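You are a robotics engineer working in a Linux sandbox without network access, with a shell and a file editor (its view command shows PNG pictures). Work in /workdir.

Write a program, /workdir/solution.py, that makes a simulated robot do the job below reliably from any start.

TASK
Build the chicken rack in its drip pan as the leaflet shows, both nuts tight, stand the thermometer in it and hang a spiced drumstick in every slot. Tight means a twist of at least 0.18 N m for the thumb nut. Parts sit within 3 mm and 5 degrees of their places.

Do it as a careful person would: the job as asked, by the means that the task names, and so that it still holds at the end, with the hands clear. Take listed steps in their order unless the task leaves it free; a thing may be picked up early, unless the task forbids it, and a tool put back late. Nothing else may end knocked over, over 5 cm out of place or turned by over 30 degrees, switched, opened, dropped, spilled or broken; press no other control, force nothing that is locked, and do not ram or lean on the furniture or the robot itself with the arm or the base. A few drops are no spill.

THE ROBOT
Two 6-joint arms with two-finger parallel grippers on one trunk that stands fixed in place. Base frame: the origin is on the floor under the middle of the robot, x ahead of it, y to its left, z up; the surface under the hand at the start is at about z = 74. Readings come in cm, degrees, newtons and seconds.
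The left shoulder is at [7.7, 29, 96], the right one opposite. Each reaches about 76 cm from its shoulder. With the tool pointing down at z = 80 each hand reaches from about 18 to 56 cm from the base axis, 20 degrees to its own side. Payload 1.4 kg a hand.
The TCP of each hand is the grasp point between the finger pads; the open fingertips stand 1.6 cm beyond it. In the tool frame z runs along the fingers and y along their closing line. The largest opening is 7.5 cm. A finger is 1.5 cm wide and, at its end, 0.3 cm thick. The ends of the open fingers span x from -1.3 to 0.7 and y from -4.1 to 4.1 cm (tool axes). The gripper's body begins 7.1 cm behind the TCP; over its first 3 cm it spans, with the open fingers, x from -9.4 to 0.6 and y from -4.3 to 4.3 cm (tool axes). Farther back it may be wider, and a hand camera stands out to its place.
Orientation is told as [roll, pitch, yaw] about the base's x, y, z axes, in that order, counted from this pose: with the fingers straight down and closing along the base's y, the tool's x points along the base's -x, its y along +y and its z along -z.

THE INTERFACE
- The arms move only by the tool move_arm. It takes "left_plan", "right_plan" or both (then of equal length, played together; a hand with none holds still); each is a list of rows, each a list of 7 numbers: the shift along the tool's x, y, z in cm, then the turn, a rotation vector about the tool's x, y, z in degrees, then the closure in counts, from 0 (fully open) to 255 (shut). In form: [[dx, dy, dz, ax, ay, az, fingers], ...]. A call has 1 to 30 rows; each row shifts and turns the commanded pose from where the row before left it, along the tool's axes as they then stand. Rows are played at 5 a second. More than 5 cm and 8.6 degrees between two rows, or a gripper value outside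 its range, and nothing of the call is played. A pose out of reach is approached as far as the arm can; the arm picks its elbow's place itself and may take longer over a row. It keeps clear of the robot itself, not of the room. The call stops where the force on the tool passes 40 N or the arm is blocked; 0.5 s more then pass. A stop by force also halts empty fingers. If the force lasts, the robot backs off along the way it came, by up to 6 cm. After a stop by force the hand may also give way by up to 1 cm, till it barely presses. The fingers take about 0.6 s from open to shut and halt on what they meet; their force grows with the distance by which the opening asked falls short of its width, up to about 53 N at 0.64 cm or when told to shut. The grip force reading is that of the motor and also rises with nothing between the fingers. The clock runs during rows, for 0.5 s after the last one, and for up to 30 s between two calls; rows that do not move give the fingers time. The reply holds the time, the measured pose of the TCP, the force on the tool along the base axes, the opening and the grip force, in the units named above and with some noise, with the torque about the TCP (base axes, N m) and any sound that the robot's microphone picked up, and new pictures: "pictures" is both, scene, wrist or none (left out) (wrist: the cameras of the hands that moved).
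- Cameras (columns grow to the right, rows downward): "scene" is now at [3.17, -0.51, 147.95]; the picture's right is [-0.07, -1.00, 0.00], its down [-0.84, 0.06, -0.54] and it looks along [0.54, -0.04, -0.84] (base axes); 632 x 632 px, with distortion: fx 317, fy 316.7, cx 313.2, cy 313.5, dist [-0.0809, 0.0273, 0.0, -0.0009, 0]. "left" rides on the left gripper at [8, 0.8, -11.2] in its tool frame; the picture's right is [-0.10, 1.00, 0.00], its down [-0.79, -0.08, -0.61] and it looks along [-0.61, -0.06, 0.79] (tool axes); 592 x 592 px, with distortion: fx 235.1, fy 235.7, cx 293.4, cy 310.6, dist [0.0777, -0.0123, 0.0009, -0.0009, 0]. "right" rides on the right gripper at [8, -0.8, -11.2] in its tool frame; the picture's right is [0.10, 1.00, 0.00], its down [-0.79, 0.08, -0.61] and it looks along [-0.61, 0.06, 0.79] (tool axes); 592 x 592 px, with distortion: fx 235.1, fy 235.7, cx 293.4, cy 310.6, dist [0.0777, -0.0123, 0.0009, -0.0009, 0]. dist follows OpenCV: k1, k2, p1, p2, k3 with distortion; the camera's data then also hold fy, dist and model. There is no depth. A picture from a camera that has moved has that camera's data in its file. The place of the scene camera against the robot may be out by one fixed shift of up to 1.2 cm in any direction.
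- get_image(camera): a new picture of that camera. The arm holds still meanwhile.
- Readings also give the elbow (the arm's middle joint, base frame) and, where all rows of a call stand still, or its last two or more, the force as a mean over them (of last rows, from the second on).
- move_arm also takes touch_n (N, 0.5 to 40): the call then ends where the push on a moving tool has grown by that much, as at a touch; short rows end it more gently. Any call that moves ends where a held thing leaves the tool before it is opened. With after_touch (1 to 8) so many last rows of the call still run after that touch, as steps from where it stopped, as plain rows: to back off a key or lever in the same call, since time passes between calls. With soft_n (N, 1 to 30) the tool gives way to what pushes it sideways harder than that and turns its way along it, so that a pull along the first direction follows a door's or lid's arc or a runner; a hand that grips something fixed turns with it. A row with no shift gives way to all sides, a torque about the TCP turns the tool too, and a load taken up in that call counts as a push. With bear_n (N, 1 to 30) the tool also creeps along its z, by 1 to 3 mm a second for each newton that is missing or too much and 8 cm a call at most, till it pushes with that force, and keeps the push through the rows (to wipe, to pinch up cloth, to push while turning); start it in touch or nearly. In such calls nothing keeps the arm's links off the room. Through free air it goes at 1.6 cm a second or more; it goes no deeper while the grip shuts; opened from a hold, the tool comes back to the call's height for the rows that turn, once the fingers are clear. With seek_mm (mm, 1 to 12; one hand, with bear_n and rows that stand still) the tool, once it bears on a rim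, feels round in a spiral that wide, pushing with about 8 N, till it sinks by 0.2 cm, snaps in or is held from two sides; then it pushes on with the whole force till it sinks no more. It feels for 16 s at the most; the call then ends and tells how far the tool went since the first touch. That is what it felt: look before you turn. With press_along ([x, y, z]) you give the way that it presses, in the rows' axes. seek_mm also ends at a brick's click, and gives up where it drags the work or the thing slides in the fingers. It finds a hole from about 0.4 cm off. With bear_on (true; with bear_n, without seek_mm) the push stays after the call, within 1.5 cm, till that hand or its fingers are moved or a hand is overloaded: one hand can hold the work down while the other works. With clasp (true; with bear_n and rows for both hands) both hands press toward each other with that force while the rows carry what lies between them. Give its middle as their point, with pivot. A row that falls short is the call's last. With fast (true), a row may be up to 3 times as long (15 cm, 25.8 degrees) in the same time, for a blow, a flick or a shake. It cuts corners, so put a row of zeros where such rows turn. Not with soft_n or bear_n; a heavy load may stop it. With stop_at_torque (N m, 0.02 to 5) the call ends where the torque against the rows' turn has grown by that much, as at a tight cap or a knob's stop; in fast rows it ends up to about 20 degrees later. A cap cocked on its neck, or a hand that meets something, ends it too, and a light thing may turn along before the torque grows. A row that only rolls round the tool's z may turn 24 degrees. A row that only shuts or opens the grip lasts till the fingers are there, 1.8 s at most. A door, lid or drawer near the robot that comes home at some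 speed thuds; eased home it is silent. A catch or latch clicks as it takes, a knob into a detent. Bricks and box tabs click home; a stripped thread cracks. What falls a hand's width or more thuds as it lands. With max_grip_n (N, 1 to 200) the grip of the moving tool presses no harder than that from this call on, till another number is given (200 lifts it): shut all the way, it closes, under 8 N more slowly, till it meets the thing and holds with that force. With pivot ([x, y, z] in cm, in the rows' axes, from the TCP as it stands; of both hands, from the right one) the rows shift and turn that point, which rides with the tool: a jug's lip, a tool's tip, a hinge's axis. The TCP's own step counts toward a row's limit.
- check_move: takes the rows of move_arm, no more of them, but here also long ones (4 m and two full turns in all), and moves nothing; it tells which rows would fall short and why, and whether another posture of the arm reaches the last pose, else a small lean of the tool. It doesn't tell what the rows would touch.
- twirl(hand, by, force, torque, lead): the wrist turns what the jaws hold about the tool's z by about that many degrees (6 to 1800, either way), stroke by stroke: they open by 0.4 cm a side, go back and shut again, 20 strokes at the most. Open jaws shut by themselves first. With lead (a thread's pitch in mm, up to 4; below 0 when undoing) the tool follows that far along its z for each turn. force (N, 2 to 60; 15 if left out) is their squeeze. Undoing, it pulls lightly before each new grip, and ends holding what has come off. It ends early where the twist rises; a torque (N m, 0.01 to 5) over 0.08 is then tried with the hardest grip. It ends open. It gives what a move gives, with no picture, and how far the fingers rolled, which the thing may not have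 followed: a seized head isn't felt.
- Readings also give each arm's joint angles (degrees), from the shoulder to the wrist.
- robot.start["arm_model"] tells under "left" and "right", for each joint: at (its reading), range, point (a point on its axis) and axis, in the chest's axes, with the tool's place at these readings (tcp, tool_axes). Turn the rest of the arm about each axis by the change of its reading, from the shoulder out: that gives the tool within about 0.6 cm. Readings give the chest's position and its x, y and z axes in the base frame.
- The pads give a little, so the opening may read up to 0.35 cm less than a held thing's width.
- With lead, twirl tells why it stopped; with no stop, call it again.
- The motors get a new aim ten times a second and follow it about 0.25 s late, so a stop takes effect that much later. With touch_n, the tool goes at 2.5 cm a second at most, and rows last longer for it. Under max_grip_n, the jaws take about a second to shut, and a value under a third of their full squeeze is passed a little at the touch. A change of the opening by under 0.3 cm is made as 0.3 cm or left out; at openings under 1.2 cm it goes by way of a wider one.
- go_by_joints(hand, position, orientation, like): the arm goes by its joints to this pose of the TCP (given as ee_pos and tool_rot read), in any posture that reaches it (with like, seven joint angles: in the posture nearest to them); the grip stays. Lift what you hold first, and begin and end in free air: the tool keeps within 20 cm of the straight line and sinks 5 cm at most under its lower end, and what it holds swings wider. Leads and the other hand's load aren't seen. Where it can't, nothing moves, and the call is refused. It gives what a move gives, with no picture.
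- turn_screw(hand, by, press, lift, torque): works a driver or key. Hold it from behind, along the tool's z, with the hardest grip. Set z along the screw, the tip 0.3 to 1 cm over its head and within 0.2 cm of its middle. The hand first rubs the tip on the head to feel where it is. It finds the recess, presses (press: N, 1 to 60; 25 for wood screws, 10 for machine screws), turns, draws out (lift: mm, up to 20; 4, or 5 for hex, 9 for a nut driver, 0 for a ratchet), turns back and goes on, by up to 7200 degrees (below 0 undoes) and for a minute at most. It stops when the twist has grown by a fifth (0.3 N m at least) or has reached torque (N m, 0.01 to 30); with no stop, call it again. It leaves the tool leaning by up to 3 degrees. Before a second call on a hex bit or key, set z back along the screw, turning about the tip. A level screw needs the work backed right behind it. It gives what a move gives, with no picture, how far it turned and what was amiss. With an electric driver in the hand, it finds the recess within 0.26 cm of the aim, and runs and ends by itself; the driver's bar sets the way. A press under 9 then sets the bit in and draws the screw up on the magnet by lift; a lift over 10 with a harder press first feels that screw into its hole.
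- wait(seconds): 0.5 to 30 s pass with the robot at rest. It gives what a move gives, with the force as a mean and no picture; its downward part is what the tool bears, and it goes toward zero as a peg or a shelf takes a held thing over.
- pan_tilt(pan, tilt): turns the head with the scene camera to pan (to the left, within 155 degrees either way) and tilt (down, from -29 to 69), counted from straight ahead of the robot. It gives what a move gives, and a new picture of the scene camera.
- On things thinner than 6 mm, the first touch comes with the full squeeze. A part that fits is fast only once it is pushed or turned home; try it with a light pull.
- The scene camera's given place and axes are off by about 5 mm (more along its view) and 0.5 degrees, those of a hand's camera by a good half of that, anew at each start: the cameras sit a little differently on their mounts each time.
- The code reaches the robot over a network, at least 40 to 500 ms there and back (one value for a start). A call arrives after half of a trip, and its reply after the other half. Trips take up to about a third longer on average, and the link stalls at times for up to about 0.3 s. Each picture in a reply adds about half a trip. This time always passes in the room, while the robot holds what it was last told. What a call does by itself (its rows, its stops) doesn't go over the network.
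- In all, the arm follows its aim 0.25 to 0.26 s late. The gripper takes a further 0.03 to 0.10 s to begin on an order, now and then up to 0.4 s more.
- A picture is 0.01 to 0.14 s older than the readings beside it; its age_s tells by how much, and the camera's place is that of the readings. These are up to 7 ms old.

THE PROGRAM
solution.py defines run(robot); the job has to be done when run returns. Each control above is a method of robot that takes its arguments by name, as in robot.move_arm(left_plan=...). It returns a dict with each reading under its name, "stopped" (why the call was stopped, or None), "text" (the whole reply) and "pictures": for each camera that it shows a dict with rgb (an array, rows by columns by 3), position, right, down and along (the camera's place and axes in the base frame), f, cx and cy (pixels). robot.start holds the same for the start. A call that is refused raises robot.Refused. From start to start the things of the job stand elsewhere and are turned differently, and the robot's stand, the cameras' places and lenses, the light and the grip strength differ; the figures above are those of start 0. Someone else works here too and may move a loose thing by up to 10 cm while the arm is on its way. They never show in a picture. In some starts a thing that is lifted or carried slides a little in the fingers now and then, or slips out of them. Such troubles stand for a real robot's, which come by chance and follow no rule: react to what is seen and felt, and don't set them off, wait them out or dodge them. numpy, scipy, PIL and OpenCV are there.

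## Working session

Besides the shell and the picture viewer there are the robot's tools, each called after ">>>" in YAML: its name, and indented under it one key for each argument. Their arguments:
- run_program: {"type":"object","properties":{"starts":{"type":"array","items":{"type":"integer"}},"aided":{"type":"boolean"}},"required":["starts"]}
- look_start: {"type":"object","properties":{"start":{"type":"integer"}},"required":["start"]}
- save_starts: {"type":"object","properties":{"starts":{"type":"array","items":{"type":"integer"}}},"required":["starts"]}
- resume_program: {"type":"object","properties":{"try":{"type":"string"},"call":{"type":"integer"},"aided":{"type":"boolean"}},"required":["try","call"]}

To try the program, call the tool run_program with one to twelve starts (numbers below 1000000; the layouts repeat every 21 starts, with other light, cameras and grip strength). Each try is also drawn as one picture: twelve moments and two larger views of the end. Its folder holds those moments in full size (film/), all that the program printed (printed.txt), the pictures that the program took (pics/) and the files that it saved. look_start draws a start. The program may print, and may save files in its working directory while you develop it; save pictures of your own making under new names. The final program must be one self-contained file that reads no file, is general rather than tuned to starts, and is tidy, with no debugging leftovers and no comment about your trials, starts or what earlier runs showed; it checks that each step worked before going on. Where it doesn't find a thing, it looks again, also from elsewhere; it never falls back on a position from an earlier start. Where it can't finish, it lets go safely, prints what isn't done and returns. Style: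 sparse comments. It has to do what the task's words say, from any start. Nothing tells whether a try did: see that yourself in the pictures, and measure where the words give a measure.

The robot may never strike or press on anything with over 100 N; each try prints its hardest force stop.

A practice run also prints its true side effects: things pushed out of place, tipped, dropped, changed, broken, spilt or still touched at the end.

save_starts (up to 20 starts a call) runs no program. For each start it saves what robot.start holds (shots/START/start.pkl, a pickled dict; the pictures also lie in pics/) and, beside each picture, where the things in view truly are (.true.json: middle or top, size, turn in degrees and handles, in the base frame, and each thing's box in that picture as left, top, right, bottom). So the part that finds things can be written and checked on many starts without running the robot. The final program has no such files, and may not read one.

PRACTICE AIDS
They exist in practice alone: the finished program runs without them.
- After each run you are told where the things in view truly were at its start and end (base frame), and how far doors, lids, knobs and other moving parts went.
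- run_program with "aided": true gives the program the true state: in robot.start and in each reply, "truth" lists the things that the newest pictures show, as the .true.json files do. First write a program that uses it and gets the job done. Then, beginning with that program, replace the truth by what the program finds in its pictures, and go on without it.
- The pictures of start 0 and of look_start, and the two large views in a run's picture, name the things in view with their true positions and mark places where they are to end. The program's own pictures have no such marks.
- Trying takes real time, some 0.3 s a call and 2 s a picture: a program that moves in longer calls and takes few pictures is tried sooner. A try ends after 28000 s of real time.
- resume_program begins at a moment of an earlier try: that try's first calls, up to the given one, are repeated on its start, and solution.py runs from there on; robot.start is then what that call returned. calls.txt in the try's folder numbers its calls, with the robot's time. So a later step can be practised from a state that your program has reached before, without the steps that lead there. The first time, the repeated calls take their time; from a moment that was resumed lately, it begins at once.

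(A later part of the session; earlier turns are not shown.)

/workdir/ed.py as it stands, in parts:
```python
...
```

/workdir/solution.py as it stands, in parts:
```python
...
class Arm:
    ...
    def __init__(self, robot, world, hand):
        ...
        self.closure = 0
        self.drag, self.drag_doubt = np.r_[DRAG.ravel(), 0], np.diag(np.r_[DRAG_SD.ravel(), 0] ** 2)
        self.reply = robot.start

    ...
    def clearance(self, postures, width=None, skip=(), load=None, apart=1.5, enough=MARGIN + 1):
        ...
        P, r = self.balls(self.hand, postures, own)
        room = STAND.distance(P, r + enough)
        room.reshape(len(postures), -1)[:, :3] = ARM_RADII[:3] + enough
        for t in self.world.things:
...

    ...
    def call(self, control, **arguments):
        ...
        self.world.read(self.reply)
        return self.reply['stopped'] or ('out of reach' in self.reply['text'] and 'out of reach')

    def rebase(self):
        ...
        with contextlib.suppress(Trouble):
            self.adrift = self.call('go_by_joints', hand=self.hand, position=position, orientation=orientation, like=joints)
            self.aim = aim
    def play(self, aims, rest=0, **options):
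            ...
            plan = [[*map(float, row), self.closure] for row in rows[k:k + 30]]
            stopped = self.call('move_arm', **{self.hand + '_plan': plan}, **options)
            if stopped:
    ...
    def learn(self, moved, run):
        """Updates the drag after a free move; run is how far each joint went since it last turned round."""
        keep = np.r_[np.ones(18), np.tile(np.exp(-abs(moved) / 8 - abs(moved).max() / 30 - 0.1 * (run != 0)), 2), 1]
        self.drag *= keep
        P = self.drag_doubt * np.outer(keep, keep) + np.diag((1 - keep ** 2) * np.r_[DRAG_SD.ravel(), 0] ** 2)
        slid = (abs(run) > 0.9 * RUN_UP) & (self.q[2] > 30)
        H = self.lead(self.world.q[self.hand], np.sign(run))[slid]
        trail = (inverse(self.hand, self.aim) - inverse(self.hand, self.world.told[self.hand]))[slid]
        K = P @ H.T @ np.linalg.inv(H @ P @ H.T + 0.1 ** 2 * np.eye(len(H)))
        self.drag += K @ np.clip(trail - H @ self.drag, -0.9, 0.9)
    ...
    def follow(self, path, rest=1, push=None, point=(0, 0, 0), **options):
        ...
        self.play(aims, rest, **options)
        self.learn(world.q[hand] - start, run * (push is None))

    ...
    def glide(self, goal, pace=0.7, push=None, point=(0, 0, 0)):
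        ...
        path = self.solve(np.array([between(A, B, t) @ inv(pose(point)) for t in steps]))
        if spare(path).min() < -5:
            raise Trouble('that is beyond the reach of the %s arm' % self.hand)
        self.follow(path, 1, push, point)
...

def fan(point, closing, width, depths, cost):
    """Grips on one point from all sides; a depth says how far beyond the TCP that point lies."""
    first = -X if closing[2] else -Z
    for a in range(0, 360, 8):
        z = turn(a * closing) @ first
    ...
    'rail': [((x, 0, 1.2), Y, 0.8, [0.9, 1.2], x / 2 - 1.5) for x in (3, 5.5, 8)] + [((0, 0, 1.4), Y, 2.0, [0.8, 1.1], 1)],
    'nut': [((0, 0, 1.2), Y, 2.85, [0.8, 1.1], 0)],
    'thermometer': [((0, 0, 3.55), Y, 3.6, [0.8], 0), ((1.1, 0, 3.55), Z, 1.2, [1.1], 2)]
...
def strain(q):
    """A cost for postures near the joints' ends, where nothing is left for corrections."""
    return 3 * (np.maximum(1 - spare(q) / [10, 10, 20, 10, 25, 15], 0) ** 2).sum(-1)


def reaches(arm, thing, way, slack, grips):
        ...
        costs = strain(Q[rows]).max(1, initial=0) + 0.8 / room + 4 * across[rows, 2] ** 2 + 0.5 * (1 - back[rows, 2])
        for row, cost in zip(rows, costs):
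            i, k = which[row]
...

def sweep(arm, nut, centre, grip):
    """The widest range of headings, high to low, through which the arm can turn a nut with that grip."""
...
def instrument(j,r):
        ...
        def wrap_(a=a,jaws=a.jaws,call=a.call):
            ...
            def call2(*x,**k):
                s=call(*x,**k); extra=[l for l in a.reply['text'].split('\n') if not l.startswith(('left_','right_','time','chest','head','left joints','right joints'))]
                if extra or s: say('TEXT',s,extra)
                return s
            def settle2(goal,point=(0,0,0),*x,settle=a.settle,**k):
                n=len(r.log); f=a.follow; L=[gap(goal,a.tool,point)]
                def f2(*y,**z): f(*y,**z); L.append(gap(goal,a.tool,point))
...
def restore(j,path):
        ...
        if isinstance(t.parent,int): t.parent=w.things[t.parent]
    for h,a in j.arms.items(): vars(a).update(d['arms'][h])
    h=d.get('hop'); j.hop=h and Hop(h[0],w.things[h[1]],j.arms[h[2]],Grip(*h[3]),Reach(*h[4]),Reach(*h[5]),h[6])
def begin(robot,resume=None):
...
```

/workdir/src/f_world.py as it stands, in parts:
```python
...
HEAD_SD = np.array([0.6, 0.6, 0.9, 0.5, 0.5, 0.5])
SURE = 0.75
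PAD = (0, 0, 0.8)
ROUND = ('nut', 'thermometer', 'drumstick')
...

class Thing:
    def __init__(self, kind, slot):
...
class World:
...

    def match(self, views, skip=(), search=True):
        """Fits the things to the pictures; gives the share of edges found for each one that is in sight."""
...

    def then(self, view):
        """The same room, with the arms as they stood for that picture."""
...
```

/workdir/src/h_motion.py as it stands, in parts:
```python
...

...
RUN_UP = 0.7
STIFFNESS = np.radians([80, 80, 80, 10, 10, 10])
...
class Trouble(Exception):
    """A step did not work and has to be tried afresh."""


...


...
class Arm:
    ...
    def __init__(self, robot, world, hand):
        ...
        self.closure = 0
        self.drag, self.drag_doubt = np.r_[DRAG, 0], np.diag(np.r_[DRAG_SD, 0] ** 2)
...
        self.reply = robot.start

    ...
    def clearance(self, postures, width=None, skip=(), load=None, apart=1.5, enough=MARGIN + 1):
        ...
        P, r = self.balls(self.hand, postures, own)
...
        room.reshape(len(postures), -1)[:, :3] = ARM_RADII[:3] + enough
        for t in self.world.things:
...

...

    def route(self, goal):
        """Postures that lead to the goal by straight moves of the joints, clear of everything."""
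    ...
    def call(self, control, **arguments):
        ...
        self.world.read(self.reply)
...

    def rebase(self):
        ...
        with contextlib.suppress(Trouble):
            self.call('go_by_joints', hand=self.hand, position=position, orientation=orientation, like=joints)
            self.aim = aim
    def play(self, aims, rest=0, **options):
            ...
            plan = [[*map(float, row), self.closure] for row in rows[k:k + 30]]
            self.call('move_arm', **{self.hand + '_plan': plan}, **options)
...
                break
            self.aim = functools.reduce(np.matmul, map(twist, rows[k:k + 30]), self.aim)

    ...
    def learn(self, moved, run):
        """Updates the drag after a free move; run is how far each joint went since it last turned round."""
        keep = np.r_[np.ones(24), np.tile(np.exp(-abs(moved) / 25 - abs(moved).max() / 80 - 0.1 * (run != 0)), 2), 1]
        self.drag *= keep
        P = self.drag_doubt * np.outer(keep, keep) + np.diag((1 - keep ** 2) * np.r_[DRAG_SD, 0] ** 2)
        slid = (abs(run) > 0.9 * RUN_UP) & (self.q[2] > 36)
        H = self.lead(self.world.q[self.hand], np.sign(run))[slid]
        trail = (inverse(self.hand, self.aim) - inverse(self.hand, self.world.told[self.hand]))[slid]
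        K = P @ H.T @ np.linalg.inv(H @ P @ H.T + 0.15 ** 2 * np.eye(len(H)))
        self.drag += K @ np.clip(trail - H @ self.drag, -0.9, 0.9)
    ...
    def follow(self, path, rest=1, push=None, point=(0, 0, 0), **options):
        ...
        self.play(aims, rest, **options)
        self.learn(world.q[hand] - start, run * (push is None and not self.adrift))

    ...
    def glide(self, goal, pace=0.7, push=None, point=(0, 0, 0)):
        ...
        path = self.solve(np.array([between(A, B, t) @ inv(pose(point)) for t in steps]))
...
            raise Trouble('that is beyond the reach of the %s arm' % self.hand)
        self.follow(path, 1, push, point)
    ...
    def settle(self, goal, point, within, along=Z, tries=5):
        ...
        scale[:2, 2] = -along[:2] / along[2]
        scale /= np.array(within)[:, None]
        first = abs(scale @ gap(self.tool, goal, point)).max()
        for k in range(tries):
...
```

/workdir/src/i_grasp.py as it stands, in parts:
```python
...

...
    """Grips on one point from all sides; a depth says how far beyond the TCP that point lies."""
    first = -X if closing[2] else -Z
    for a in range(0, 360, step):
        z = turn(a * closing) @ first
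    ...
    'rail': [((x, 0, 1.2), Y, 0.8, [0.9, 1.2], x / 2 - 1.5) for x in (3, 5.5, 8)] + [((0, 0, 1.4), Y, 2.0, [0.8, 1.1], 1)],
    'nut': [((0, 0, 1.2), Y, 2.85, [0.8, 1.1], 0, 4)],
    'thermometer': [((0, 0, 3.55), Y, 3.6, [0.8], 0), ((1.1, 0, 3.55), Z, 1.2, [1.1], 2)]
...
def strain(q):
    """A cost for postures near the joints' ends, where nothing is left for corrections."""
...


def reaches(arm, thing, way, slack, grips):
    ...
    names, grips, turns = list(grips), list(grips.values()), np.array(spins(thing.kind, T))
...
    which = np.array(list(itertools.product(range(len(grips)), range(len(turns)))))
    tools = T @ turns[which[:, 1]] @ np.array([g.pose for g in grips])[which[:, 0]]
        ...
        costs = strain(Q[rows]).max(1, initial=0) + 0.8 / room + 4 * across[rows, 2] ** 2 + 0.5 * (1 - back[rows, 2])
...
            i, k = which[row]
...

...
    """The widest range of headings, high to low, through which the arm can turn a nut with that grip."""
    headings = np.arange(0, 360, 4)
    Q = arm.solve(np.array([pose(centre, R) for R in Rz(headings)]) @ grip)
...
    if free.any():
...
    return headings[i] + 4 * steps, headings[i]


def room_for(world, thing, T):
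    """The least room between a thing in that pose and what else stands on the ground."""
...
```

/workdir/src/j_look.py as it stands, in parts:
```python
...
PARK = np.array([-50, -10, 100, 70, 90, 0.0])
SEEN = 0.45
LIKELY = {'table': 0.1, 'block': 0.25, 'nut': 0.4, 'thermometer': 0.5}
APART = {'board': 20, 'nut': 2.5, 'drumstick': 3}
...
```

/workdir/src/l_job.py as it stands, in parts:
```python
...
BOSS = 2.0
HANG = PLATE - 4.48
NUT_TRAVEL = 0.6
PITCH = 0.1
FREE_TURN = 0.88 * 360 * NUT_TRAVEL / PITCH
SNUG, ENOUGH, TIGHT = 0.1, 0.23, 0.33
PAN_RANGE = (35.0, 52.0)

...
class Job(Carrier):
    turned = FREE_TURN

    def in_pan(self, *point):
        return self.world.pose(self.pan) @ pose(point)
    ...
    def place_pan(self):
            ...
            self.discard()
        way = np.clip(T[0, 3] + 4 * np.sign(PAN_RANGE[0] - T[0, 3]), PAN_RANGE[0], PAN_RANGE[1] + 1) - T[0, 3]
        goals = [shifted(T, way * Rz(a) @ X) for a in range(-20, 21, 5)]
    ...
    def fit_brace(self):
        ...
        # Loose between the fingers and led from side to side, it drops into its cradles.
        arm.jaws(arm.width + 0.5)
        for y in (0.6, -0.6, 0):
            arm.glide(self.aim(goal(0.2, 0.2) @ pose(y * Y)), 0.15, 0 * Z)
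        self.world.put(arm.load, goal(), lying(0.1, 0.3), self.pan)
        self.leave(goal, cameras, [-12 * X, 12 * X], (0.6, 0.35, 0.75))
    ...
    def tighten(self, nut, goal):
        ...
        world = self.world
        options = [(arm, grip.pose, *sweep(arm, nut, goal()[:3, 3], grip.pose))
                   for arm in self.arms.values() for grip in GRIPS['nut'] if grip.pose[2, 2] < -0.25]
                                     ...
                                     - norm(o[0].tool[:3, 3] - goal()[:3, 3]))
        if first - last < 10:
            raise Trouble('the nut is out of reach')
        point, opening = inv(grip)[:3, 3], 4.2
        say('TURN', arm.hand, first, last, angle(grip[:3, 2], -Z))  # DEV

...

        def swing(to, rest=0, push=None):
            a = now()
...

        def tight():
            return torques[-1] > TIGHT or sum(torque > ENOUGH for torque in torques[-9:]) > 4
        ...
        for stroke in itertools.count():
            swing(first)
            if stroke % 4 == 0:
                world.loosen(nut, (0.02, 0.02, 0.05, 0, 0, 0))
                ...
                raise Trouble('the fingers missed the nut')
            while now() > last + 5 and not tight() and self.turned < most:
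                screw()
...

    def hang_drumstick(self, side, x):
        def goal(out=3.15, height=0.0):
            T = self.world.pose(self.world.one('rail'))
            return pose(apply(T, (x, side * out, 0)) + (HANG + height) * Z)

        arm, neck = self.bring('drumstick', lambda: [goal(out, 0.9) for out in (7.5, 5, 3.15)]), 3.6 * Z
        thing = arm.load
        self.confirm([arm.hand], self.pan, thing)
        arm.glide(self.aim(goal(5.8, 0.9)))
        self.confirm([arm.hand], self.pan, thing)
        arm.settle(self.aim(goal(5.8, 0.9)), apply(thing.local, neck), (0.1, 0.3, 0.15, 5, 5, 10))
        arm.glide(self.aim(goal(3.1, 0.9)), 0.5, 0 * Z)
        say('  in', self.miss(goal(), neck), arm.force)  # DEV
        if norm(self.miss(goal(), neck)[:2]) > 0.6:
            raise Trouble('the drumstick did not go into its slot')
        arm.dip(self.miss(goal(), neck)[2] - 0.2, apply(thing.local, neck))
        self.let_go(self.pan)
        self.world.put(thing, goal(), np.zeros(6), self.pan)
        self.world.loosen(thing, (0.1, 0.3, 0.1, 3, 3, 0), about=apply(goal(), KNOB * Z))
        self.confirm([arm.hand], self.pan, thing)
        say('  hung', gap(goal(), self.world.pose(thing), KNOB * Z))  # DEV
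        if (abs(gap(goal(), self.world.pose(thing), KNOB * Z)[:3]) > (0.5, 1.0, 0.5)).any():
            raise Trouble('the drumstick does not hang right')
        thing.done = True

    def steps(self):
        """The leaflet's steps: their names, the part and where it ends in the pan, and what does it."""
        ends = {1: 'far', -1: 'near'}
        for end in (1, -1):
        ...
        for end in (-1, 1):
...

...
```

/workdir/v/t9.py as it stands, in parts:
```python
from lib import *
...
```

```bash
cd /workdir; cat > /tmp/e1.py <<'EOF'
exec(open('ed.py').read())
sub('h','# By how many degrees','RUN_UP =','''# By how many degrees a joint trails its aim: friction, its growth with the load, sag, a bias, and ripples of friction and bias.
DRAG = np.r_[0.4, 0.5, 0.45, 0.5, 0.62, 0.53, 0, 0.14, 0.13, 0.06, 0.19, 0, 0, -0.03, -0.03, -0.01, -0.09, 0, np.zeros(18)]
DRAG_SD = np.outer([0.1, 0.03, 0.02, 0.2, 0.06, 0.2], [0.8, 1, 1.3, 1.2, 1, 1]).ravel()
STRETCHED = 46  # with a straighter elbow the arm follows its aim unsteadily
''')
rep('h','''    """A step did not work and has to be tried afresh."""
''','''    """A step did not work and has to be tried afresh."""


class Dropped(Trouble):
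    """The fingers no longer press on what they held."""
''')
rep('h','np.r_[DRAG.ravel(), 0], np.diag(np.r_[DRAG_SD.ravel(), 0] ** 2)\n','np.r_[DRAG, 0], np.diag(np.r_[DRAG_SD, 0] ** 2)\n        self.mishaps = []\n')
rep('h','np.r_[np.ones(18), np.tile(np.exp(-abs(moved) / 8 - abs(moved).max() / 30 - 0.1 * (run != 0)), 2), 1]','np.r_[np.ones(24), np.tile(np.exp(-abs(moved) / 25 - abs(moved).max() / 80 - 0.1 * (run != 0)), 2), 1]')
rep('h','np.r_[DRAG_SD.ravel(), 0] ** 2','np.r_[DRAG_SD, 0] ** 2')
rep('h','(self.q[2] > 30)','(self.q[2] > 36)')
rep('h','0.1 ** 2 * np.eye(len(H))','0.15 ** 2 * np.eye(len(H))')
rep('h','room = STAND.distance(P, r + enough)\n','room = STAND.distance(P, r + enough + 1) - 1\n')
rep('h','''        return self.reply['stopped'] or ('out of reach' in self.reply['text'] and 'out of reach')
''','''        self.adrift = bool(self.reply['stopped']) or 'out of reach' in self.reply['text']
        if self.adrift:
            self.aim = tool_pose(self.reply, self.hand)
        if self.reply['stopped']:
            raise (Dropped if 'left the tool' in self.reply['stopped'] else Trouble)(self.reply['stopped'])
''')
rep('h','''            self.adrift = self.call('go_by_joints',''','''            self.call('go_by_joints',''')
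sub('h','''            stopped = self.call('move_arm',''','''            self.aim = functools.reduce''','''            self.call('move_arm', **{self.hand + '_plan': plan}, **options)
            if self.adrift:
                if norm(gap(self.aim, before) / np.repeat([1, 5], 3)) > 2.5:
                    raise Trouble('the %s arm fell short' % self.hand)
                break
''')
rep('h','run * (push is None))','run * (push is None and not self.adrift))')
rep('h','''        if spare(path).min() < -5:
''','''        if spare(path).min() < -5 and norm(gap(self.world.base(self.hand) @ forward(self.hand, np.clip(path[-1], *LIMITS.T)), goal)[:3]) > 1.2:
''')
rep('h','''    def route(self, goal):''','''    def wariness(self, postures):
        """A cost for postures near those in which something went wrong."""
        return sum(2 * np.exp(-np.linalg.norm((postures - q) * LEVER, axis=-1) / 9) for q in self.mishaps)

    def route(self, goal):''')
rep('i','''    return 3 * (np.maximum(1 - spare(q) / [10, 10, 20, 10, 25, 15], 0) ** 2).sum(-1)
''','''    tight = np.maximum(1 - spare(q) / [10, 10, 20, 10, 25, 15], 0)
    return 3 * (tight ** 2).sum(-1) + ramp(q[..., 2], STRETCHED + 4, STRETCHED - 6)
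''')
rep('i','''        for row, cost in zip(rows, costs):''','''        for row, cost in zip(rows, costs + arm.wariness(Q[rows, 0]) + askew[which[rows, 1]]):''')
rep('i','''    which = np.array(list(itertools.product(range(len(grips))''','''    askew = 1.2 * (thing.kind == 'drumstick') * (np.arange(len(turns)) % 15 > 0)
    which = np.array(list(itertools.product(range(len(grips))''')
rep('i','def fan(point, closing, width, depths, cost):','def fan(point, closing, width, depths, cost, step=8):')
rep('i','range(0, 360, 8):','range(0, 360, step):')
rep('i',"[((0, 0, 1.2), Y, 2.85, [0.8, 1.1], 0)]","[((0, 0, 1.2), Y, 2.85, [0.8, 1.1], 0, 4)]")
sub('i','''    headings = np.arange(0, 360, 4)''','''def room_for''','''    headings = np.arange(0, 360, 4)
    Q = arm.solve(np.array([pose(centre, R) for R in Rz(headings)]) @ grip)
    free, clear = (spare(Q) > [3, 3, 7, 3, 12, 5]).all(1) & (Q[:, 2] > elbow), np.ones(len(Q), bool)
    if free.any():
        clear[free] = arm.clearance(Q[free], 4.2, [nut], apart=0, enough=1) > 0.45
    free &= clear & np.roll(clear, 1) & np.roll(clear, -1)
    steps, i = max((np.roll(free, -i).argmin() - 1, i) for i in range(len(free)))
    return headings[i] + 4 * steps, headings[i]


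''')
rep('i','def sweep(arm, nut, centre, grip):','def sweep(arm, nut, centre, grip, elbow=0):')
rep('x/dev.py','''                s=call(*x,**k); extra=[l for l in a.reply['text'].split('\\n') if not l.startswith(('left_','right_','time','chest','head','left joints','right joints'))]
                if extra or s: say('TEXT',s,extra)
                return s
''','''                try: call(*x,**k)
                finally:
                    extra=[l for l in a.reply['text'].split('\\n') if not l.startswith(('left_','right_','time','chest','head','left joints','right joints','stops so far'))]
                    if extra: say('TEXT',extra)
''')
rep('x/dev.py','''    for h,a in j.arms.items(): vars(a).update(d['arms'][h])
''','''    for h,a in j.arms.items(): vars(a).update({k:v for k,v in d['arms'][h].items() if not(k.startswith('drag') and len(v)!=len(a.drag))})
''')
EOF
python /tmp/e1.py && echo ok; grep -n "PLAN\|DETOUR" runs/029_start10/dbg.txt | awk '$2>780 && $2<910' | cut -c1-220; grep -n "PLAN\|DETOUR" runs/029_start2/dbg.txt | awk '$2>940 && $2<970' | cut -c1-220
```

```text
ok
426: 793 PLAN drumstick 1s right w 2.25 3.9 at [ 48. -27.  77.] q [-8. 50. 89. 44. 74. 82.] to [58. -9. 91.] q [ 10.  39. 106. -39.  41. -12.] cost 1.0 1.2 2.2
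438: 816 PLAN drumstick 1s right w 2.25 3.9 at [ 55. -27.  77.] q [-13.  78.  46.  68.  51.  73.] to [ 54. -10.  91.] q [ 10.  43.  72.  43.  37. -62.] cost 1.2 1.6 2.7
442: 820 PLAN drumstick 1s right w 2.25 3.9 at [ 56. -29.  77.] q [-12.  65.  62.  49.  64.  71.] to [ 54. -10.  91.] q [  7.  41.  86.  20.  22. -54.] cost 1.7 2.7 4.4
455: 849 DETOUR drumstick 2s right w 2.25 3.9 at [ 62. -27.  77.] q [-2. 67. 51. 51. 90. 90.] to [ 57. -26.  77.] q [-1. 66. 53. 62. 90. 98.] cost 1.7 0.8 4.7
464: 870 PLAN drumstick 1s right w 2.25 3.9 at [ 57. -27.  77.] q [-7. 65. 59. 56. 74. 92.] to [ 49. -11.  91.] q [  8.  25. 131. -49.  39. -13.] cost 0.9 1.2 2.2
477: 893 DETOUR drumstick 1s right w 1.25 5.8 at [ 69. -25.  77.] q [ -2.  73.  47.  24.  57. -36.] to [ 54. -25.  77.] q [  1.  40. 116. -21.  74. -16.] cost 2.7 0.8 8.0
806: 943 DETOUR drumstick 3s right w 2.25 3.9 at [24. 22. 77.] q [ 71.  60.  64.  34.  82. -15.] to [33. 19. 77.] q [ 61.  63.  59.  37.  80. -21.] cost 1.0 1.0 4.7
```

```bash
cd /workdir; awk '$1>=943 && $1<=975' runs/029_start2/dbg.txt | cut -c1-190; awk '($1>=816 && $1<=822) || ($1>=893 && $1<=912)' runs/029_start10/dbg.txt | cut -c1-190; v/py v/t21.py '029*' | cut -c1-330
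```

```text
 943 see l inn 0.14 up8 br8 ra7 nu6 th8 d96787976 | pa 0.76 moved 0.04/0.0 | dr 0.80 moved 0.13/0.4 [-0.03  0.11  0.08]
 943   hung [-0.02  0.09  0.01  0.36 -0.16 -0.01]
 943 STEP drumstick 10 1570.5 1755.9
 943 DETOUR drumstick 3s right w 2.25 3.9 at [24. 22. 77.] q [ 71.  60.  64.  34.  82. -15.] to [33. 19. 77.] q [ 61.  63.  59.  37.  80. -21.] cost 1.0 1.0 4.7
 944 TEXT False ['stops so far: 1']
 945 TEXT False ['stops so far: 1']
 946 TEXT False ['stops so far: 1']
 947 TEXT False ['stops so far: 1']
 948 TEXT False ['stops so far: 1']
 949 TEXT False ['stops so far: 1']
 950 see r inn 0.10  d | dr 0.86 moved 0.01/0.0 [0.06 0.08 0.14]
 951 TEXT False ['stops so far: 1']
 952 see r inn 0.02  d | dr 0.82 moved 0.00/0.0 [0.05 0.08 0.14]
 953 TEXT False ['stops so far: 1']
 954 see r inn 0.11  d | dr 0.78 moved 0.01/0.0 [0.05 0.08 0.14]
 955 TEXT False ['stops so far: 1']
 956 TEXT False ['stops so far: 1']
 957 TEXT False ['stops so far: 1']
 958 TEXT False ['stops so far: 1']
 959 TEXT False ['stops so far: 1']
 959 settle [-0.07 -0.01 -0.17] [-0.1  -0.02 -0.19] [-0.11 -0.02 -0.2 ] [-0.02  0.2   0.33] [0.01 0.18 0.29] [-0.07 -0.03 -0.26]
 960 TEXT False ['stops so far: 1']
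 960 jaws (0, 18) 2.19 16.0
 961 TEXT False ['stops so far: 1']
 962 see r inn 0.06  d | dr 0.89 moved 2.10/23.3 [0.09 0.15 0.02]
 963 TEXT False ['stops so far: 1']
 964 TEXT False ['stops so far: 1']
 965 see r inn 0.22 pa7 up2 d | dr 0.71 moved 0.11/0.8 [0.05 0.26 0.06]
 965 TROUBLE that is beyond the reach of the right arm ['hang_drumstick2340', 'bring1970', 'set_down1932', 'glide1476']
 966 TEXT False ['stops so far: 1']
 966 STEP drumstick 10 1807.1 1767.7
 967 TEXT False ['stops so far: 1']
 968 TEXT False ['stops so far: 1']
 969 TEXT False ['stops so far: 1']
 970 see r inn 0.07 pa8 up7 br8 d99899 | dr 0.88 moved 0.02/0.4 [0.02 0.13 0.17]
 971 TEXT False ['stops so far: 1']
 972 TEXT False ['stops so far: 1']
 973 TEXT False ['stops so far: 1']
 974 TEXT False ['stops so far: 1']
 975 TEXT False ['stops so far: 1']
 816 see r inn 0.05 up8 ra8 nu9 th9 d6749 | pa -1.00 moved 0.01/0.0 | dr 0.92 moved 0.09/0.4 [0.05 0.06 0.13]
 816   hung [-0.02  0.06  0.06 -0.14  0.35  0.  ]
 816 STEP drumstick 3 1566.5 1479.2
 816 PLAN drumstick 1s right w 2.25 3.9 at [ 55. -27.  77.] q [-13.  78.  46.  68.  51.  73.] to [ 54. -10.  91.] q [ 10.  43.  72.  43.  37. -62.] cost 1.2 1.6 2.7
 820 see r inn 0.07 pa8 up9 up8 br5 bl2 d12 | dr 0.92 moved 2.20/6.9 [-0.04  0.14  0.1 ]
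 820 TROUBLE that is beyond the reach of the right arm ['hang_drumstick2340', 'bring1966', 'take1900', 'glide1476']
 820 STEP drumstick 3 1577.7 1479.2
 820 PLAN drumstick 1s right w 2.25 3.9 at [ 56. -29.  77.] q [-12.  65.  62.  49.  64.  71.] to [ 54. -10.  91.] q [  7.  41.  86.  20.  22. -54.] cost 1.7 2.7 4.4
 893 see r inn 0.02 nu5 th9 d5799991 | pa -1.00 moved 0.01/0.0 | dr 0.96 moved 0.06/0.4 [0.12 0.03 0.13]
 893   hung [ 0.    0.06  0.05 -0.26  0.25  0.  ]
 893 STEP drumstick 5 1701.5 1479.2
 893 DETOUR drumstick 1s right w 1.25 5.8 at [ 69. -25.  77.] q [ -2.  73.  47.  24.  57. -36.] to [ 54. -25.  77.] q [  1.  40. 116. -21.  74. -16.] cost 2.7 0.8 8.0
 897 see r inn 0.05 pa9 up8 br7 ra7 d999 | dr 0.99 moved 0.85/3.9 [-0.15 -0.12  0.01]
 899 see r inn 0.05 pa9 up8 br8 ra7 d999 | dr 0.91 moved 0.07/1.1 [-0.07 -0.13  0.01]
 901 see r inn 0.03 pa9 up8 ra6 d999 | dr 1.00 moved 0.05/0.2 [-0.18 -0.27  0.02]
 905 settle [-0.24 -0.04 -0.52] [-0.09  0.01 -0.56] [ 0.67 -0.04  2.09] [-0.02 -0.    0.28] [-0.1  -0.04  0.16]
 906 jaws (0, 18) 2.1 15.1
 906 TROUBLE that is beyond the reach of the right arm ['hang_drumstick2340', 'bring1967', 'glide1476']
 907 STEP drumstick 5 1728.2 1479.2
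 911 see r inn 0.09 pa8 up8 br9 ra9 bl9 d887 | dr 0.52 moved 0.09/1.7 [-0.7  -1.39  2.77]
029_start0 433 nut [ 0.21  0.04 -0.17] 14
029_start1 366 nut [-0.55 -0.42  0.05] 0
029_start10 
029_start11 377 nut [-0.41 -0.2   0.04] 0
029_start12 
029_start14 146 brac [0.08 0.01 0.29] 2
029_start19 133 brac [0.03 0.06 0.5 ] 0 | 145 brac [-0.13  0.04  0.39] 5 | 162 brac [ 0.06 -0.05 -0.73] 3 | 454 nut [-0.42 -0.    0.09] 1
029_start2 94 upri [ 0.02 -0.03 -0.69] 1
029_start4 95 upri [ 0.13  0.02 -0.43] 0 | 389 nut [-0.17  0.04 -0.36] 6 | 398 nut [ 0.02 -0.    0.24] 3 | 425 nut [ 0.22 -0.09 -0.09] 26 | 442 nut [-0.21  0.16 -0.21] 29 | 453 nut [ 0.32 -0.18  0.09] 22 | 865 drum [-0.01 -0.33 -0.02] 13 | 884 drum [-0.01  0.37  0.06] 10
029_start5 145 brac [-0.1   0.04  0.22] 2
029_start7 137 brac [-0.04  0.02  0.51] 1 | 144 brac [ 0.15 -0.   -0.38] 1
029_start8 225 nut [ 0.16 -0.29 -0.17] 1
```

```bash
cd /workdir; cat > /tmp/e2.py <<'EOF'
exec(open('ed.py').read())
rep('h','''        scale /= np.array(within)[:, None]
''','''        scale /= np.array(within)[:, None] * (1 + 1.5 * ramp(self.q[2], STRETCHED + 4, STRETCHED - 4))
''')
sub('f','    def match(self, views','    def then(self, view)','''    def match(self, views, things, skip=(), search=True):
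        """Fits what is in sight to the pictures; gives the share of edges found for each whole and each of the things."""
        sums = collections.defaultdict(lambda: np.zeros(2))
        for view in views:
            for m in self.see(view, skip, search):
                sums[whole(m.thing, things)] += math.sqrt(m.length.sum()) * np.array([m.firm, 1])
        return {thing: found / size for thing, (found, size) in sums.items() if size > 2.5}

    def follow(self, views, things, tries=(0.1, 0.1, 0.2, 0.2, 0.3, 0.3, 0.5, 0.5, 0.8, 0.8)):
        """Like match, but the given things may have slid, and are sought nearby if they fit badly."""
        for thing in things:
            self.unsettle(thing, 0.02)
        before, seen = self.state(), self.match(views, things)
        doubtful = [t for t in things if seen.get(t, 1) < SURE]
        if doubtful:
            self.restore(before)
            self.match(views, things, [t for t in self.things if t in doubtful or t.parent in doubtful])
        for thing in doubtful:
            before, others = self.state(), [t for t in self.things if whole(t, doubtful) is not thing]
            best = self.match(views, doubtful, others).get(thing, 0) + 0.06, self.state()
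            sunk, point = self.overlap(thing) + 0.05, apply(inv(thing.local), PAD) * (thing.parent in HANDS)
            first = thing.local
            for k, size in enumerate(tries):
                if best[0] < SURE + 0.04:
                    self.restore(before)
                    self.unsettle(thing, size, size * (k % 2))
                    self.match(views[::-1 if k % 2 else 1], doubtful, others)
                    state, slide = self.state(), norm(gap(first, thing.local, point)[:3]) * (thing.parent in HANDS)
                    score = self.match(views, doubtful, others, False).get(thing, 0) - 0.05 * (size + min(slide, 2))
                    best = max(best, (score - 0.7 * max(self.overlap(thing) - sunk, 0), state), key=lambda b: b[0])
            self.restore(best[1])
            seen[thing] = best[0]
        return seen

''')
rep('f','''class Thing:''','''def whole(thing, apart):
    """The pan for a part that sits in it, unless that part is to be taken by itself."""
    return thing.parent if isinstance(thing.parent, Thing) and thing not in apart else thing


class Thing:''')
EOF
python /tmp/e2.py && cat > v/t30.py <<'EOF'
# replay doubtful looks ('pre' snapshots) with the present follow: t30.py RUN_startS [calls]
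exec(open('/workdir/v/lib.py').read())
def job_from(d):
    class R: start=pickle.load(open('/workdir/shots/0/start.pkl','rb'))
    j=Job(R); w=j.world; vars(w).update(d['w']); vars(j).update(d['job'])
    for t,v in zip(w.things,d['things']):
        vars(t).update(v)
        if isinstance(t.parent,int): t.parent=w.things[t.parent]
    for h,a in j.arms.items(): vars(a).update({k:v for k,v in d['arms'][h].items() if not k.startswith('drag')})
    h=d.get('hop'); j.hop=h and Hop(h[0],w.things[h[1]],j.arms[h[2]],Grip(*h[3]),Reach(*h[4]),Reach(*h[5]),h[6])
    return j,w
if __name__=='__main__':
  for spec in sys.argv[1:]:
    run,calls=spec.split(':'); calls=[int(c) for c in calls.split(',')]
    lines={int(l.split()[0]):l for l in open(f'/workdir/runs/{run}/dbg.txt') if l.split()[1:2]==['see']}
    L=list(load_log(run,lambda n:any(c-2<=n<=c for c in calls)))
    for c in calls:
        r=L[c][2]; n=len(lines[c].split()[2]); print(lines[c].strip()[:200])
        if 'pre' not in r: continue
        j,w=job_from(pickle.loads(r['pre']))
        V=[w.view(*list(L[i][2]['pictures'].items())[0]) for i in range(c-n+1,c+1)]
        kinds=[s.split()[0] for s in lines[c].split('|')[1:]]; tool=w.pose(V[0].camera)[:3,3]
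        things=[min((t for t in w.things if t.known and t.kind[:2]==k),key=lambda t:norm(w.pose(t)[:3,3]-tool)-9*(t.parent in HANDS)) for k in kinds]
        A=[t.local for t in things]; t0=time.time(); s=w.follow(V,things)
        print('     now',*['| %s %.2f moved %.2f/%.1f'%(t.kind[:2],s.get(t,-1),norm(gap(l,t.local)[:3]),norm(gap(l,t.local)[3:])) for t,l in zip(things,A)],'%.1fs'%(time.time()-t0))
EOF
for s in 1 2 10 11 14 19; do grep -E "\| pa [0-9.]+ moved (0\.[4-9]|[1-9])" runs/029_start$s/dbg.txt | awk -v s=$s '$1>150{printf "%s,",$1} END{print " "s}'; done;  grep -E "\| dr [0-9.]+ moved (0\.[5-9]|[1-9])" runs/029_start[24]/dbg.txt | cut -c10-170
```

```text
 1
471,508,784, 2
475,615,640,664,707, 10
497, 11
 14
 19
start2/dbg.txt: 772 see r inn 0.02 pa8 up8 br9 bl8 d999 | dr 0.93 moved 0.57/6.5 [ 0.01 -0.05  0.39]
start2/dbg.txt: 877 see l inn 0.14  d798 | dr 0.79 moved 0.54/6.0 [ 0.1  -0.12  0.3 ]
start2/dbg.txt: 962 see r inn 0.06  d | dr 0.89 moved 2.10/23.3 [0.09 0.15 0.02]
start2/dbg.txt: 992 see l inn 0.06 pa7 up8 up8 br7 d98 | dr 0.95 moved 2.10/21.7 [0.   0.09 0.09]
start4/dbg.txt: 819 see r inn 0.05 up9 up5 br3 ra9 nu6 nu9 th7 d98837885 | pa 0.92 moved 0.01/0.1 | dr 0.77 moved 0.64/3.8 [-0.03 -0.09  0.68]
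start4/dbg.txt: 865 see l inn 0.06 up6 ra9 nu3 th6 d | pa 0.66 moved 0.10/0.1 | dr 0.98 moved 1.46/13.4 [ 0.35 -1.36  0.17]
start4/dbg.txt: 884 see l inn 0.11 up8 ra8 nu5 th7 bl7 d9 | pa 0.57 moved 0.01/0.0 | dr 0.92 moved 1.27/10.2 [0.05 0.12 0.03]
```

```bash
cd /workdir; v/py v/t30.py 029_start11:497 029_start2:471,508,772,784,877,962 029_start10:475,615 029_start4:819,865,884
```

```text
497 see r inn 0.77 up1 br0 ra1 nu0 d01 | pa 0.79 moved 1.41/1.4
     now | pa 0.37 moved 1.10/1.3 1.3s
471 see r inn 0.39 up3 up1 br4 ra2 nu4 d00 | pa 0.79 moved 0.69/0.3
     now | pa 0.63 moved 0.31/0.4 2.0s
508 see r inn 0.34 up1 up3 br2 ra3 nu0 d000 | pa 0.59 moved 2.31/0.7
     now | pa 0.25 moved 0.00/0.0 1.9s
772 see r inn 0.02 pa8 up8 br9 bl8 d999 | dr 0.93 moved 0.57/6.5 [ 0.01 -0.05  0.39]
     now | dr 0.93 moved 0.57/6.5 0.3s
784 see r inn 0.12 up6 up4 br2 ra6 nu9 nu3 th8 d4347780 | pa 0.82 moved 0.80/2.7 | dr 0.96 moved 0.49/5.5 [-0.09 -0.08  0.17]
     now | pa 0.83 moved 0.98/2.3 | dr 0.80 moved 0.04/0.4 1.5s
877 see l inn 0.14  d798 | dr 0.79 moved 0.54/6.0 [ 0.1  -0.12  0.3 ]
     now | dr 0.79 moved 0.54/6.0 0.3s
962 see r inn 0.06  d | dr 0.89 moved 2.10/23.3 [0.09 0.15 0.02]
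     now | dr 0.88 moved 2.10/23.3 0.5s
475 see l inn 0.12 up1 nu2 th7 bl9 d96 | pa 0.74 moved 0.82/0.0
     now | pa 0.85 moved 2.01/5.2 0.8s
615 see l inn 0.13 up1 nu3 th7 bl9 d96 | pa 0.86 moved 0.58/2.1
     now | pa 0.89 moved 0.81/2.7 0.7s
819 see r inn 0.05 up9 up5 br3 ra9 nu6 nu9 th7 d98837885 | pa 0.92 moved 0.01/0.1 | dr 0.77 moved 0.64/3.8 [-0.03 -0.09  0.68]
     now | pa 0.79 moved 0.01/0.1 | dr 0.77 moved 0.64/3.8 0.6s
865 see l inn 0.06 up6 ra9 nu3 th6 d | pa 0.66 moved 0.10/0.1 | dr 0.98 moved 1.46/13.4 [ 0.35 -1.36  0.17]
     now | pa 0.79 moved 0.03/0.1 | dr 0.76 moved 0.00/0.0 1.4s
884 see l inn 0.11 up8 ra8 nu5 th7 bl7 d9 | pa 0.57 moved 0.01/0.0 | dr 0.92 moved 1.27/10.2 [0.05 0.12 0.03]
     now | pa 0.80 moved 0.01/0.0 | dr 0.95 moved 1.28/10.2 0.3s
```

```bash
cd /workdir; python - <<'EOF'
exec(open('ed.py').read())
rep('v/t30.py',"if __name__=='__main__':\n","if __name__=='__main__':\n  IM=[]\n")
open('v/t30.py','a').write("        IM+=[overlay(w,v,480) for v in V]\n  sheet(IM[:6],min(3,len(IM)))\n")
EOF
v/py v/t30.py 029_start11:497 029_start10:475 029_start2:508 >/dev/null
```

```text
(no output)
```

View /workdir/v/a.png

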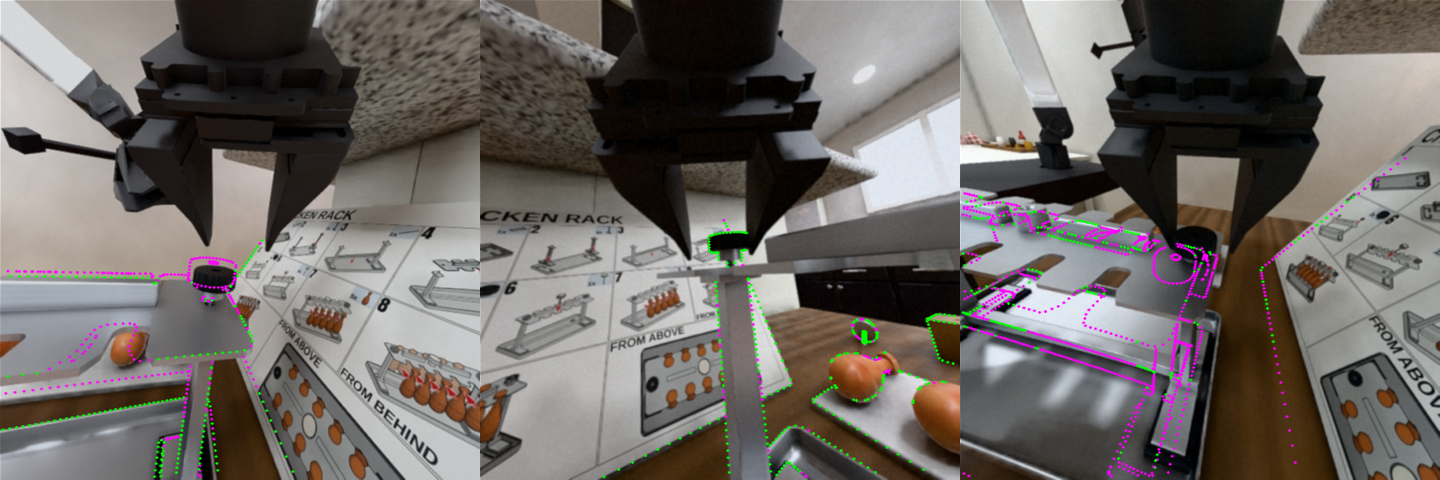

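```bash
cd /workdir; cat > /tmp/e3.py <<'EOF'
exec(open('ed.py').read())
rep('f','''                    best = max(best, (score - 0.7 * max(self.overlap(thing) - sunk, 0), state), key=lambda b: b[0])
''','''                    score -= 0.7 * max(self.overlap(thing) - sunk, 0)
                    if score > max(best[0], SEEN):
                        best = score, state
''')
rep('f','SURE = 0.75\n','SEEN, SURE = 0.45, 0.75\n')
rep('j','SEEN = 0.45\n','')
rep('l','PAN_RANGE = (35.0, 52.0)','PAN_RANGE = (35.0, 47.0)')
rep('l','PAN_RANGE[0], PAN_RANGE[1] + 1) - T[0, 3]','PAN_RANGE[0] + 1, PAN_RANGE[1] - 3) - T[0, 3]')
rep('l','''        arm.jaws(arm.width + 0.5)
        for y in (0.6, -0.6, 0):
            arm.glide(self.aim(goal(0.2, 0.2) @ pose(y * Y)), 0.15, 0 * Z)
''','''        with contextlib.suppress(Dropped):
            arm.jaws(arm.width + 0.5)
        for y in (0.6, -0.6, 0):
            for _ in range(2):
                with contextlib.suppress(Dropped):
                    arm.glide(self.aim(goal(0.2, 0.2) @ pose(y * Y)), 0.15, 0 * Z)
                    break
''')
sub('l','''        options = [(arm, grip.pose, *sweep''','''        if first - last < 10''','''        for elbow in (STRETCHED, STRETCHED - 4, 0):
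            options = [(arm, grip.pose, *sweep(arm, nut, goal()[:3, 3], grip.pose, elbow))
                       for arm in self.arms.values() for grip in GRIPS['nut'] if grip.pose[2, 2] < -0.25]
            arm, grip, first, last = max(options, key=lambda o: min(o[2] - o[3], 200) * (150 - angle(o[1][:3, 2], -Z))
                                         - norm(o[0].tool[:3, 3] - goal()[:3, 3]))
            if first - last >= 24:
                break
''')
rep('l','point, opening = inv(grip)[:3, 3], 4.2\n','point, opening, lag = inv(grip)[:3, 3], 4.2, np.zeros(3)\n')
sub('l','''        def swing(to,''','''        def tight():''','''        def swing(to, rest=0, push=None, aside=0 * Z):
            a = now()
            rows = 3 + int(max(abs(to - a) / 14, abs(arm.solve(tool(to)) - arm.q)[:5].max() / 5))
            path = [shifted(tool(a + t * (to - a)), t * aside) for t in eased(rows)]
            arm.follow(arm.solve(np.array(path)), rest, push, point, fast=bool(abs(to - a) > 5 * rows))
            return a - now()

        def locate():
            world.loosen(nut, (0.02, 0.02, 0.05, 0, 0, 0))
            self.confirm([arm.hand, 'scene'], self.pan)
            stud = apply(inv(world.pose(self.pan)), goal()[:3, 3])
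            world.assume(nut, lambda T: [*T[:2, 2], *(T[:2, 3] - stud[:2])], [0.005, 0.005, 0.03, 0.03])

        def take_hold(look):
            """Swings the open fingers back, allowing for how they fell short of the nut before, and shuts them."""
            for k in range(5):
                if k:
                    swing(first - 14)
                swing(first, aside=lag)
                miss = gap(arm.tool, tool(first), point)[:3]
                lag[:] = np.clip(lag + 0.6 * miss, -0.4, 0.4)
                if look or k == 3:
                    locate()
                    look, miss = False, gap(arm.tool, tool(first), point)[:3]
                say('  back', miss, lag)  # DEV
                if norm(miss) < 0.25 + 0.05 * k:
                    arm.jaws(0, 200 if self.turned + first - last > FREE_TURN else 30)
                    if 2.4 < arm.width < 3.2:
                        return
                    arm.jaws(opening)
                    look = True
            nut.lost = True
            raise Trouble('the fingers missed the nut')

''')
sub('l','''            swing(first)
            if stroke % 4''','''            while now() > last + 5''','''            take_hold(stroke % 4 == 0)
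''')
sub('l','    def hang_drumstick','    def steps(self)','''    def hang_drumstick(self, side, x):
        def goal(out=KNOB_OUT, height=0.0):
            T = self.world.pose(self.world.one('rail'))
            return pose(apply(T, (x, side * out, 0)) + (HANG + height) * Z, Rz(heading(T[:, 0]) + 90))

        arm, neck = self.bring('drumstick', lambda: [goal(out, 0.9) for out in (7.5, 5, KNOB_OUT)]), 3.6 * Z
        world, thing, cameras = self.world, arm.load, [arm.hand]
        taken = thing.local
        for out in (5.8, 5.8):
            self.confirm(cameras, self.pan, thing)
            if len(cameras) == 1 and (self.retrying or norm(gap(taken, thing.local, neck)[:3]) > 0.3):
                cameras = self.watch(arm, apply(world.pose(thing), [KNOB * Z, 0 * Z, -4 * Z]))
                world.unsettle(thing, 0.3)
                self.confirm(cameras[::-1], self.pan, thing)
            if norm(self.miss(goal(out, 0.9), neck)[:3]) > 0.8:
                arm.glide(self.aim(goal(out, 0.9)))
        arm.settle(self.aim(goal(5.8, 0.9)), apply(thing.local, neck), (0.1, 0.3, 0.15, 4, 4, 5))
        arm.glide(self.aim(goal(height=0.9)), 0.5, 0 * Z)
        say('  in', self.miss(goal(), neck), arm.force)  # DEV
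        for _ in range(2):
            miss = self.miss(goal(), KNOB * Z)[:3] * [0, 1, 0]
            if 0.15 < norm(miss) < 0.7:
                arm.glide(self.aim(goal(KNOB_OUT + 0.8, 0.9)), 0.5, 0 * Z)
                arm.glide(self.aim(shifted(goal(height=0.9), -0.7 * miss)), 0.5, 0 * Z)
                say('  in', self.miss(goal(), neck), arm.force)  # DEV
        if norm(self.miss(goal(), neck)[:2]) > 0.6:
            raise Trouble('the drumstick did not go into its slot')
        self.level(goal(height=0.2), neck)
        off = self.miss(goal(), KNOB * Z)[:3] * [0, 1, 0]
        self.let_go(self.pan)
        world.put(thing, shifted(goal(), off), np.zeros(6), self.pan)
        world.loosen(thing, (0.1, 0.2, 0.1, 2, 2, 0), about=apply(goal(), KNOB * Z))
        for _ in range(2):
            self.confirm(cameras, self.pan, thing)
            say('  hung', gap(goal(), world.pose(thing), KNOB * Z), off)  # DEV
            if (abs(gap(goal(), world.pose(thing), KNOB * Z)[:3]) < (0.5, 0.35 + 0.3 * self.retrying, 0.5)).all():
                thing.done = True
                return
            cameras = self.watch(arm, apply(goal(), [KNOB * Z, 0 * Z, -4 * Z]))
            world.unsettle(thing, 0.2)
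        raise Trouble('the drumstick does not hang right')

''')
rep('l','HANG = PLATE - 4.48\n','HANG = PLATE - 4.48\nKNOB_OUT = 3.35\n')
rep('l','(x, side * 3.3, RAIL + HANG)','(x, side * KNOB_OUT, RAIL + HANG)')
rep('l','    turned = FREE_TURN\n','    turned = FREE_TURN\n    retrying = 0\n')
rep('l','''            tries[name] += 1
            if tries[name] > 4:
                break
''','''            self.retrying, tries[name] = tries[name], tries[name] + 1
            if self.retrying > 5:
                break
''')
EOF
python /tmp/e3.py; v/py v/t28.py '029*' | cut -c1-250 | head -30; cat v/t29.py 2>/dev/null | head -20
```

```text
029_start0 3.16/-5.2/0/126 3.14/-5.2/0/19 3.18/-5.2/0/162 3.12/-5.2/0/18 3.20/-5.2/0/162 3.10/-5.2/0/7 3.22/-5.2/0/138 3.08/-5.2/0/19 3.24/-5.2/0/126 3.06/-5.2/0/18
029_start10 3.17/-5.2/0/-174 3.19/-5.2/0/7 3.13/-5.2/0/150 3.16/-5.2/0/18 3.16/-5.2/0/163 3.13/-5.2/0/19 3.16/-5.2/0/150 3.10/-5.2/0/18 3.22/-5.2/0/138 3.30/-5.2/0/31
029_start12 3.23/-5.2/0/-162 3.28/-5.2/0/-30 3.17/-5.2/0/-174 3.14/-5.2/0/-18 3.21/-5.2/0/-162 3.20/-5.2/0/7 3.13/-5.2/0/150 3.16/-5.2/0/18 3.08/-5.2/0/150 3.22/-5.2/0/19
029_start2 3.29/-5.2/0/-162 3.42/-5.2/0/-18 3.25/-5.2/0/66 3.16/-5.2/0/-29 3.21/-5.2/0/172 3.11/-5.2/0/7 3.17/-5.2/0/159 3.15/-5.2/0/19 3.22/-5.2/0/147 3.09/-5.2/0/18
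029_start4 3.18/-5.2/0/7 3.19/-5.2/0/12 3.12/-5.2/0/174 3.17/-5.2/0/-6 3.14/-5.2/0/161 3.24/-5.2/0/-18 3.08/-5.2/0/162 3.20/-5.2/0/18
029_start7 3.23/-5.2/0/-163 3.13/-5.2/0/-30 3.16/-5.2/0/173 3.09/-5.2/0/90 3.21/-5.2/0/173 3.14/-5.2/0/6 3.16/-5.2/0/161 3.09/-5.2/0/18 3.39/-5.2/0/148 3.16/-5.2/0/30
029_start8 3.08/-5.2/0/-163 3.23/-5.2/0/-30 3.14/-5.2/0/173 3.27/-5.2/0/6 3.20/-5.2/0/173 3.10/-5.2/0/6 3.17/-5.2/0/138 3.14/-5.2/0/18 3.23/-5.2/0/149 3.08/-5.2/0/30
```

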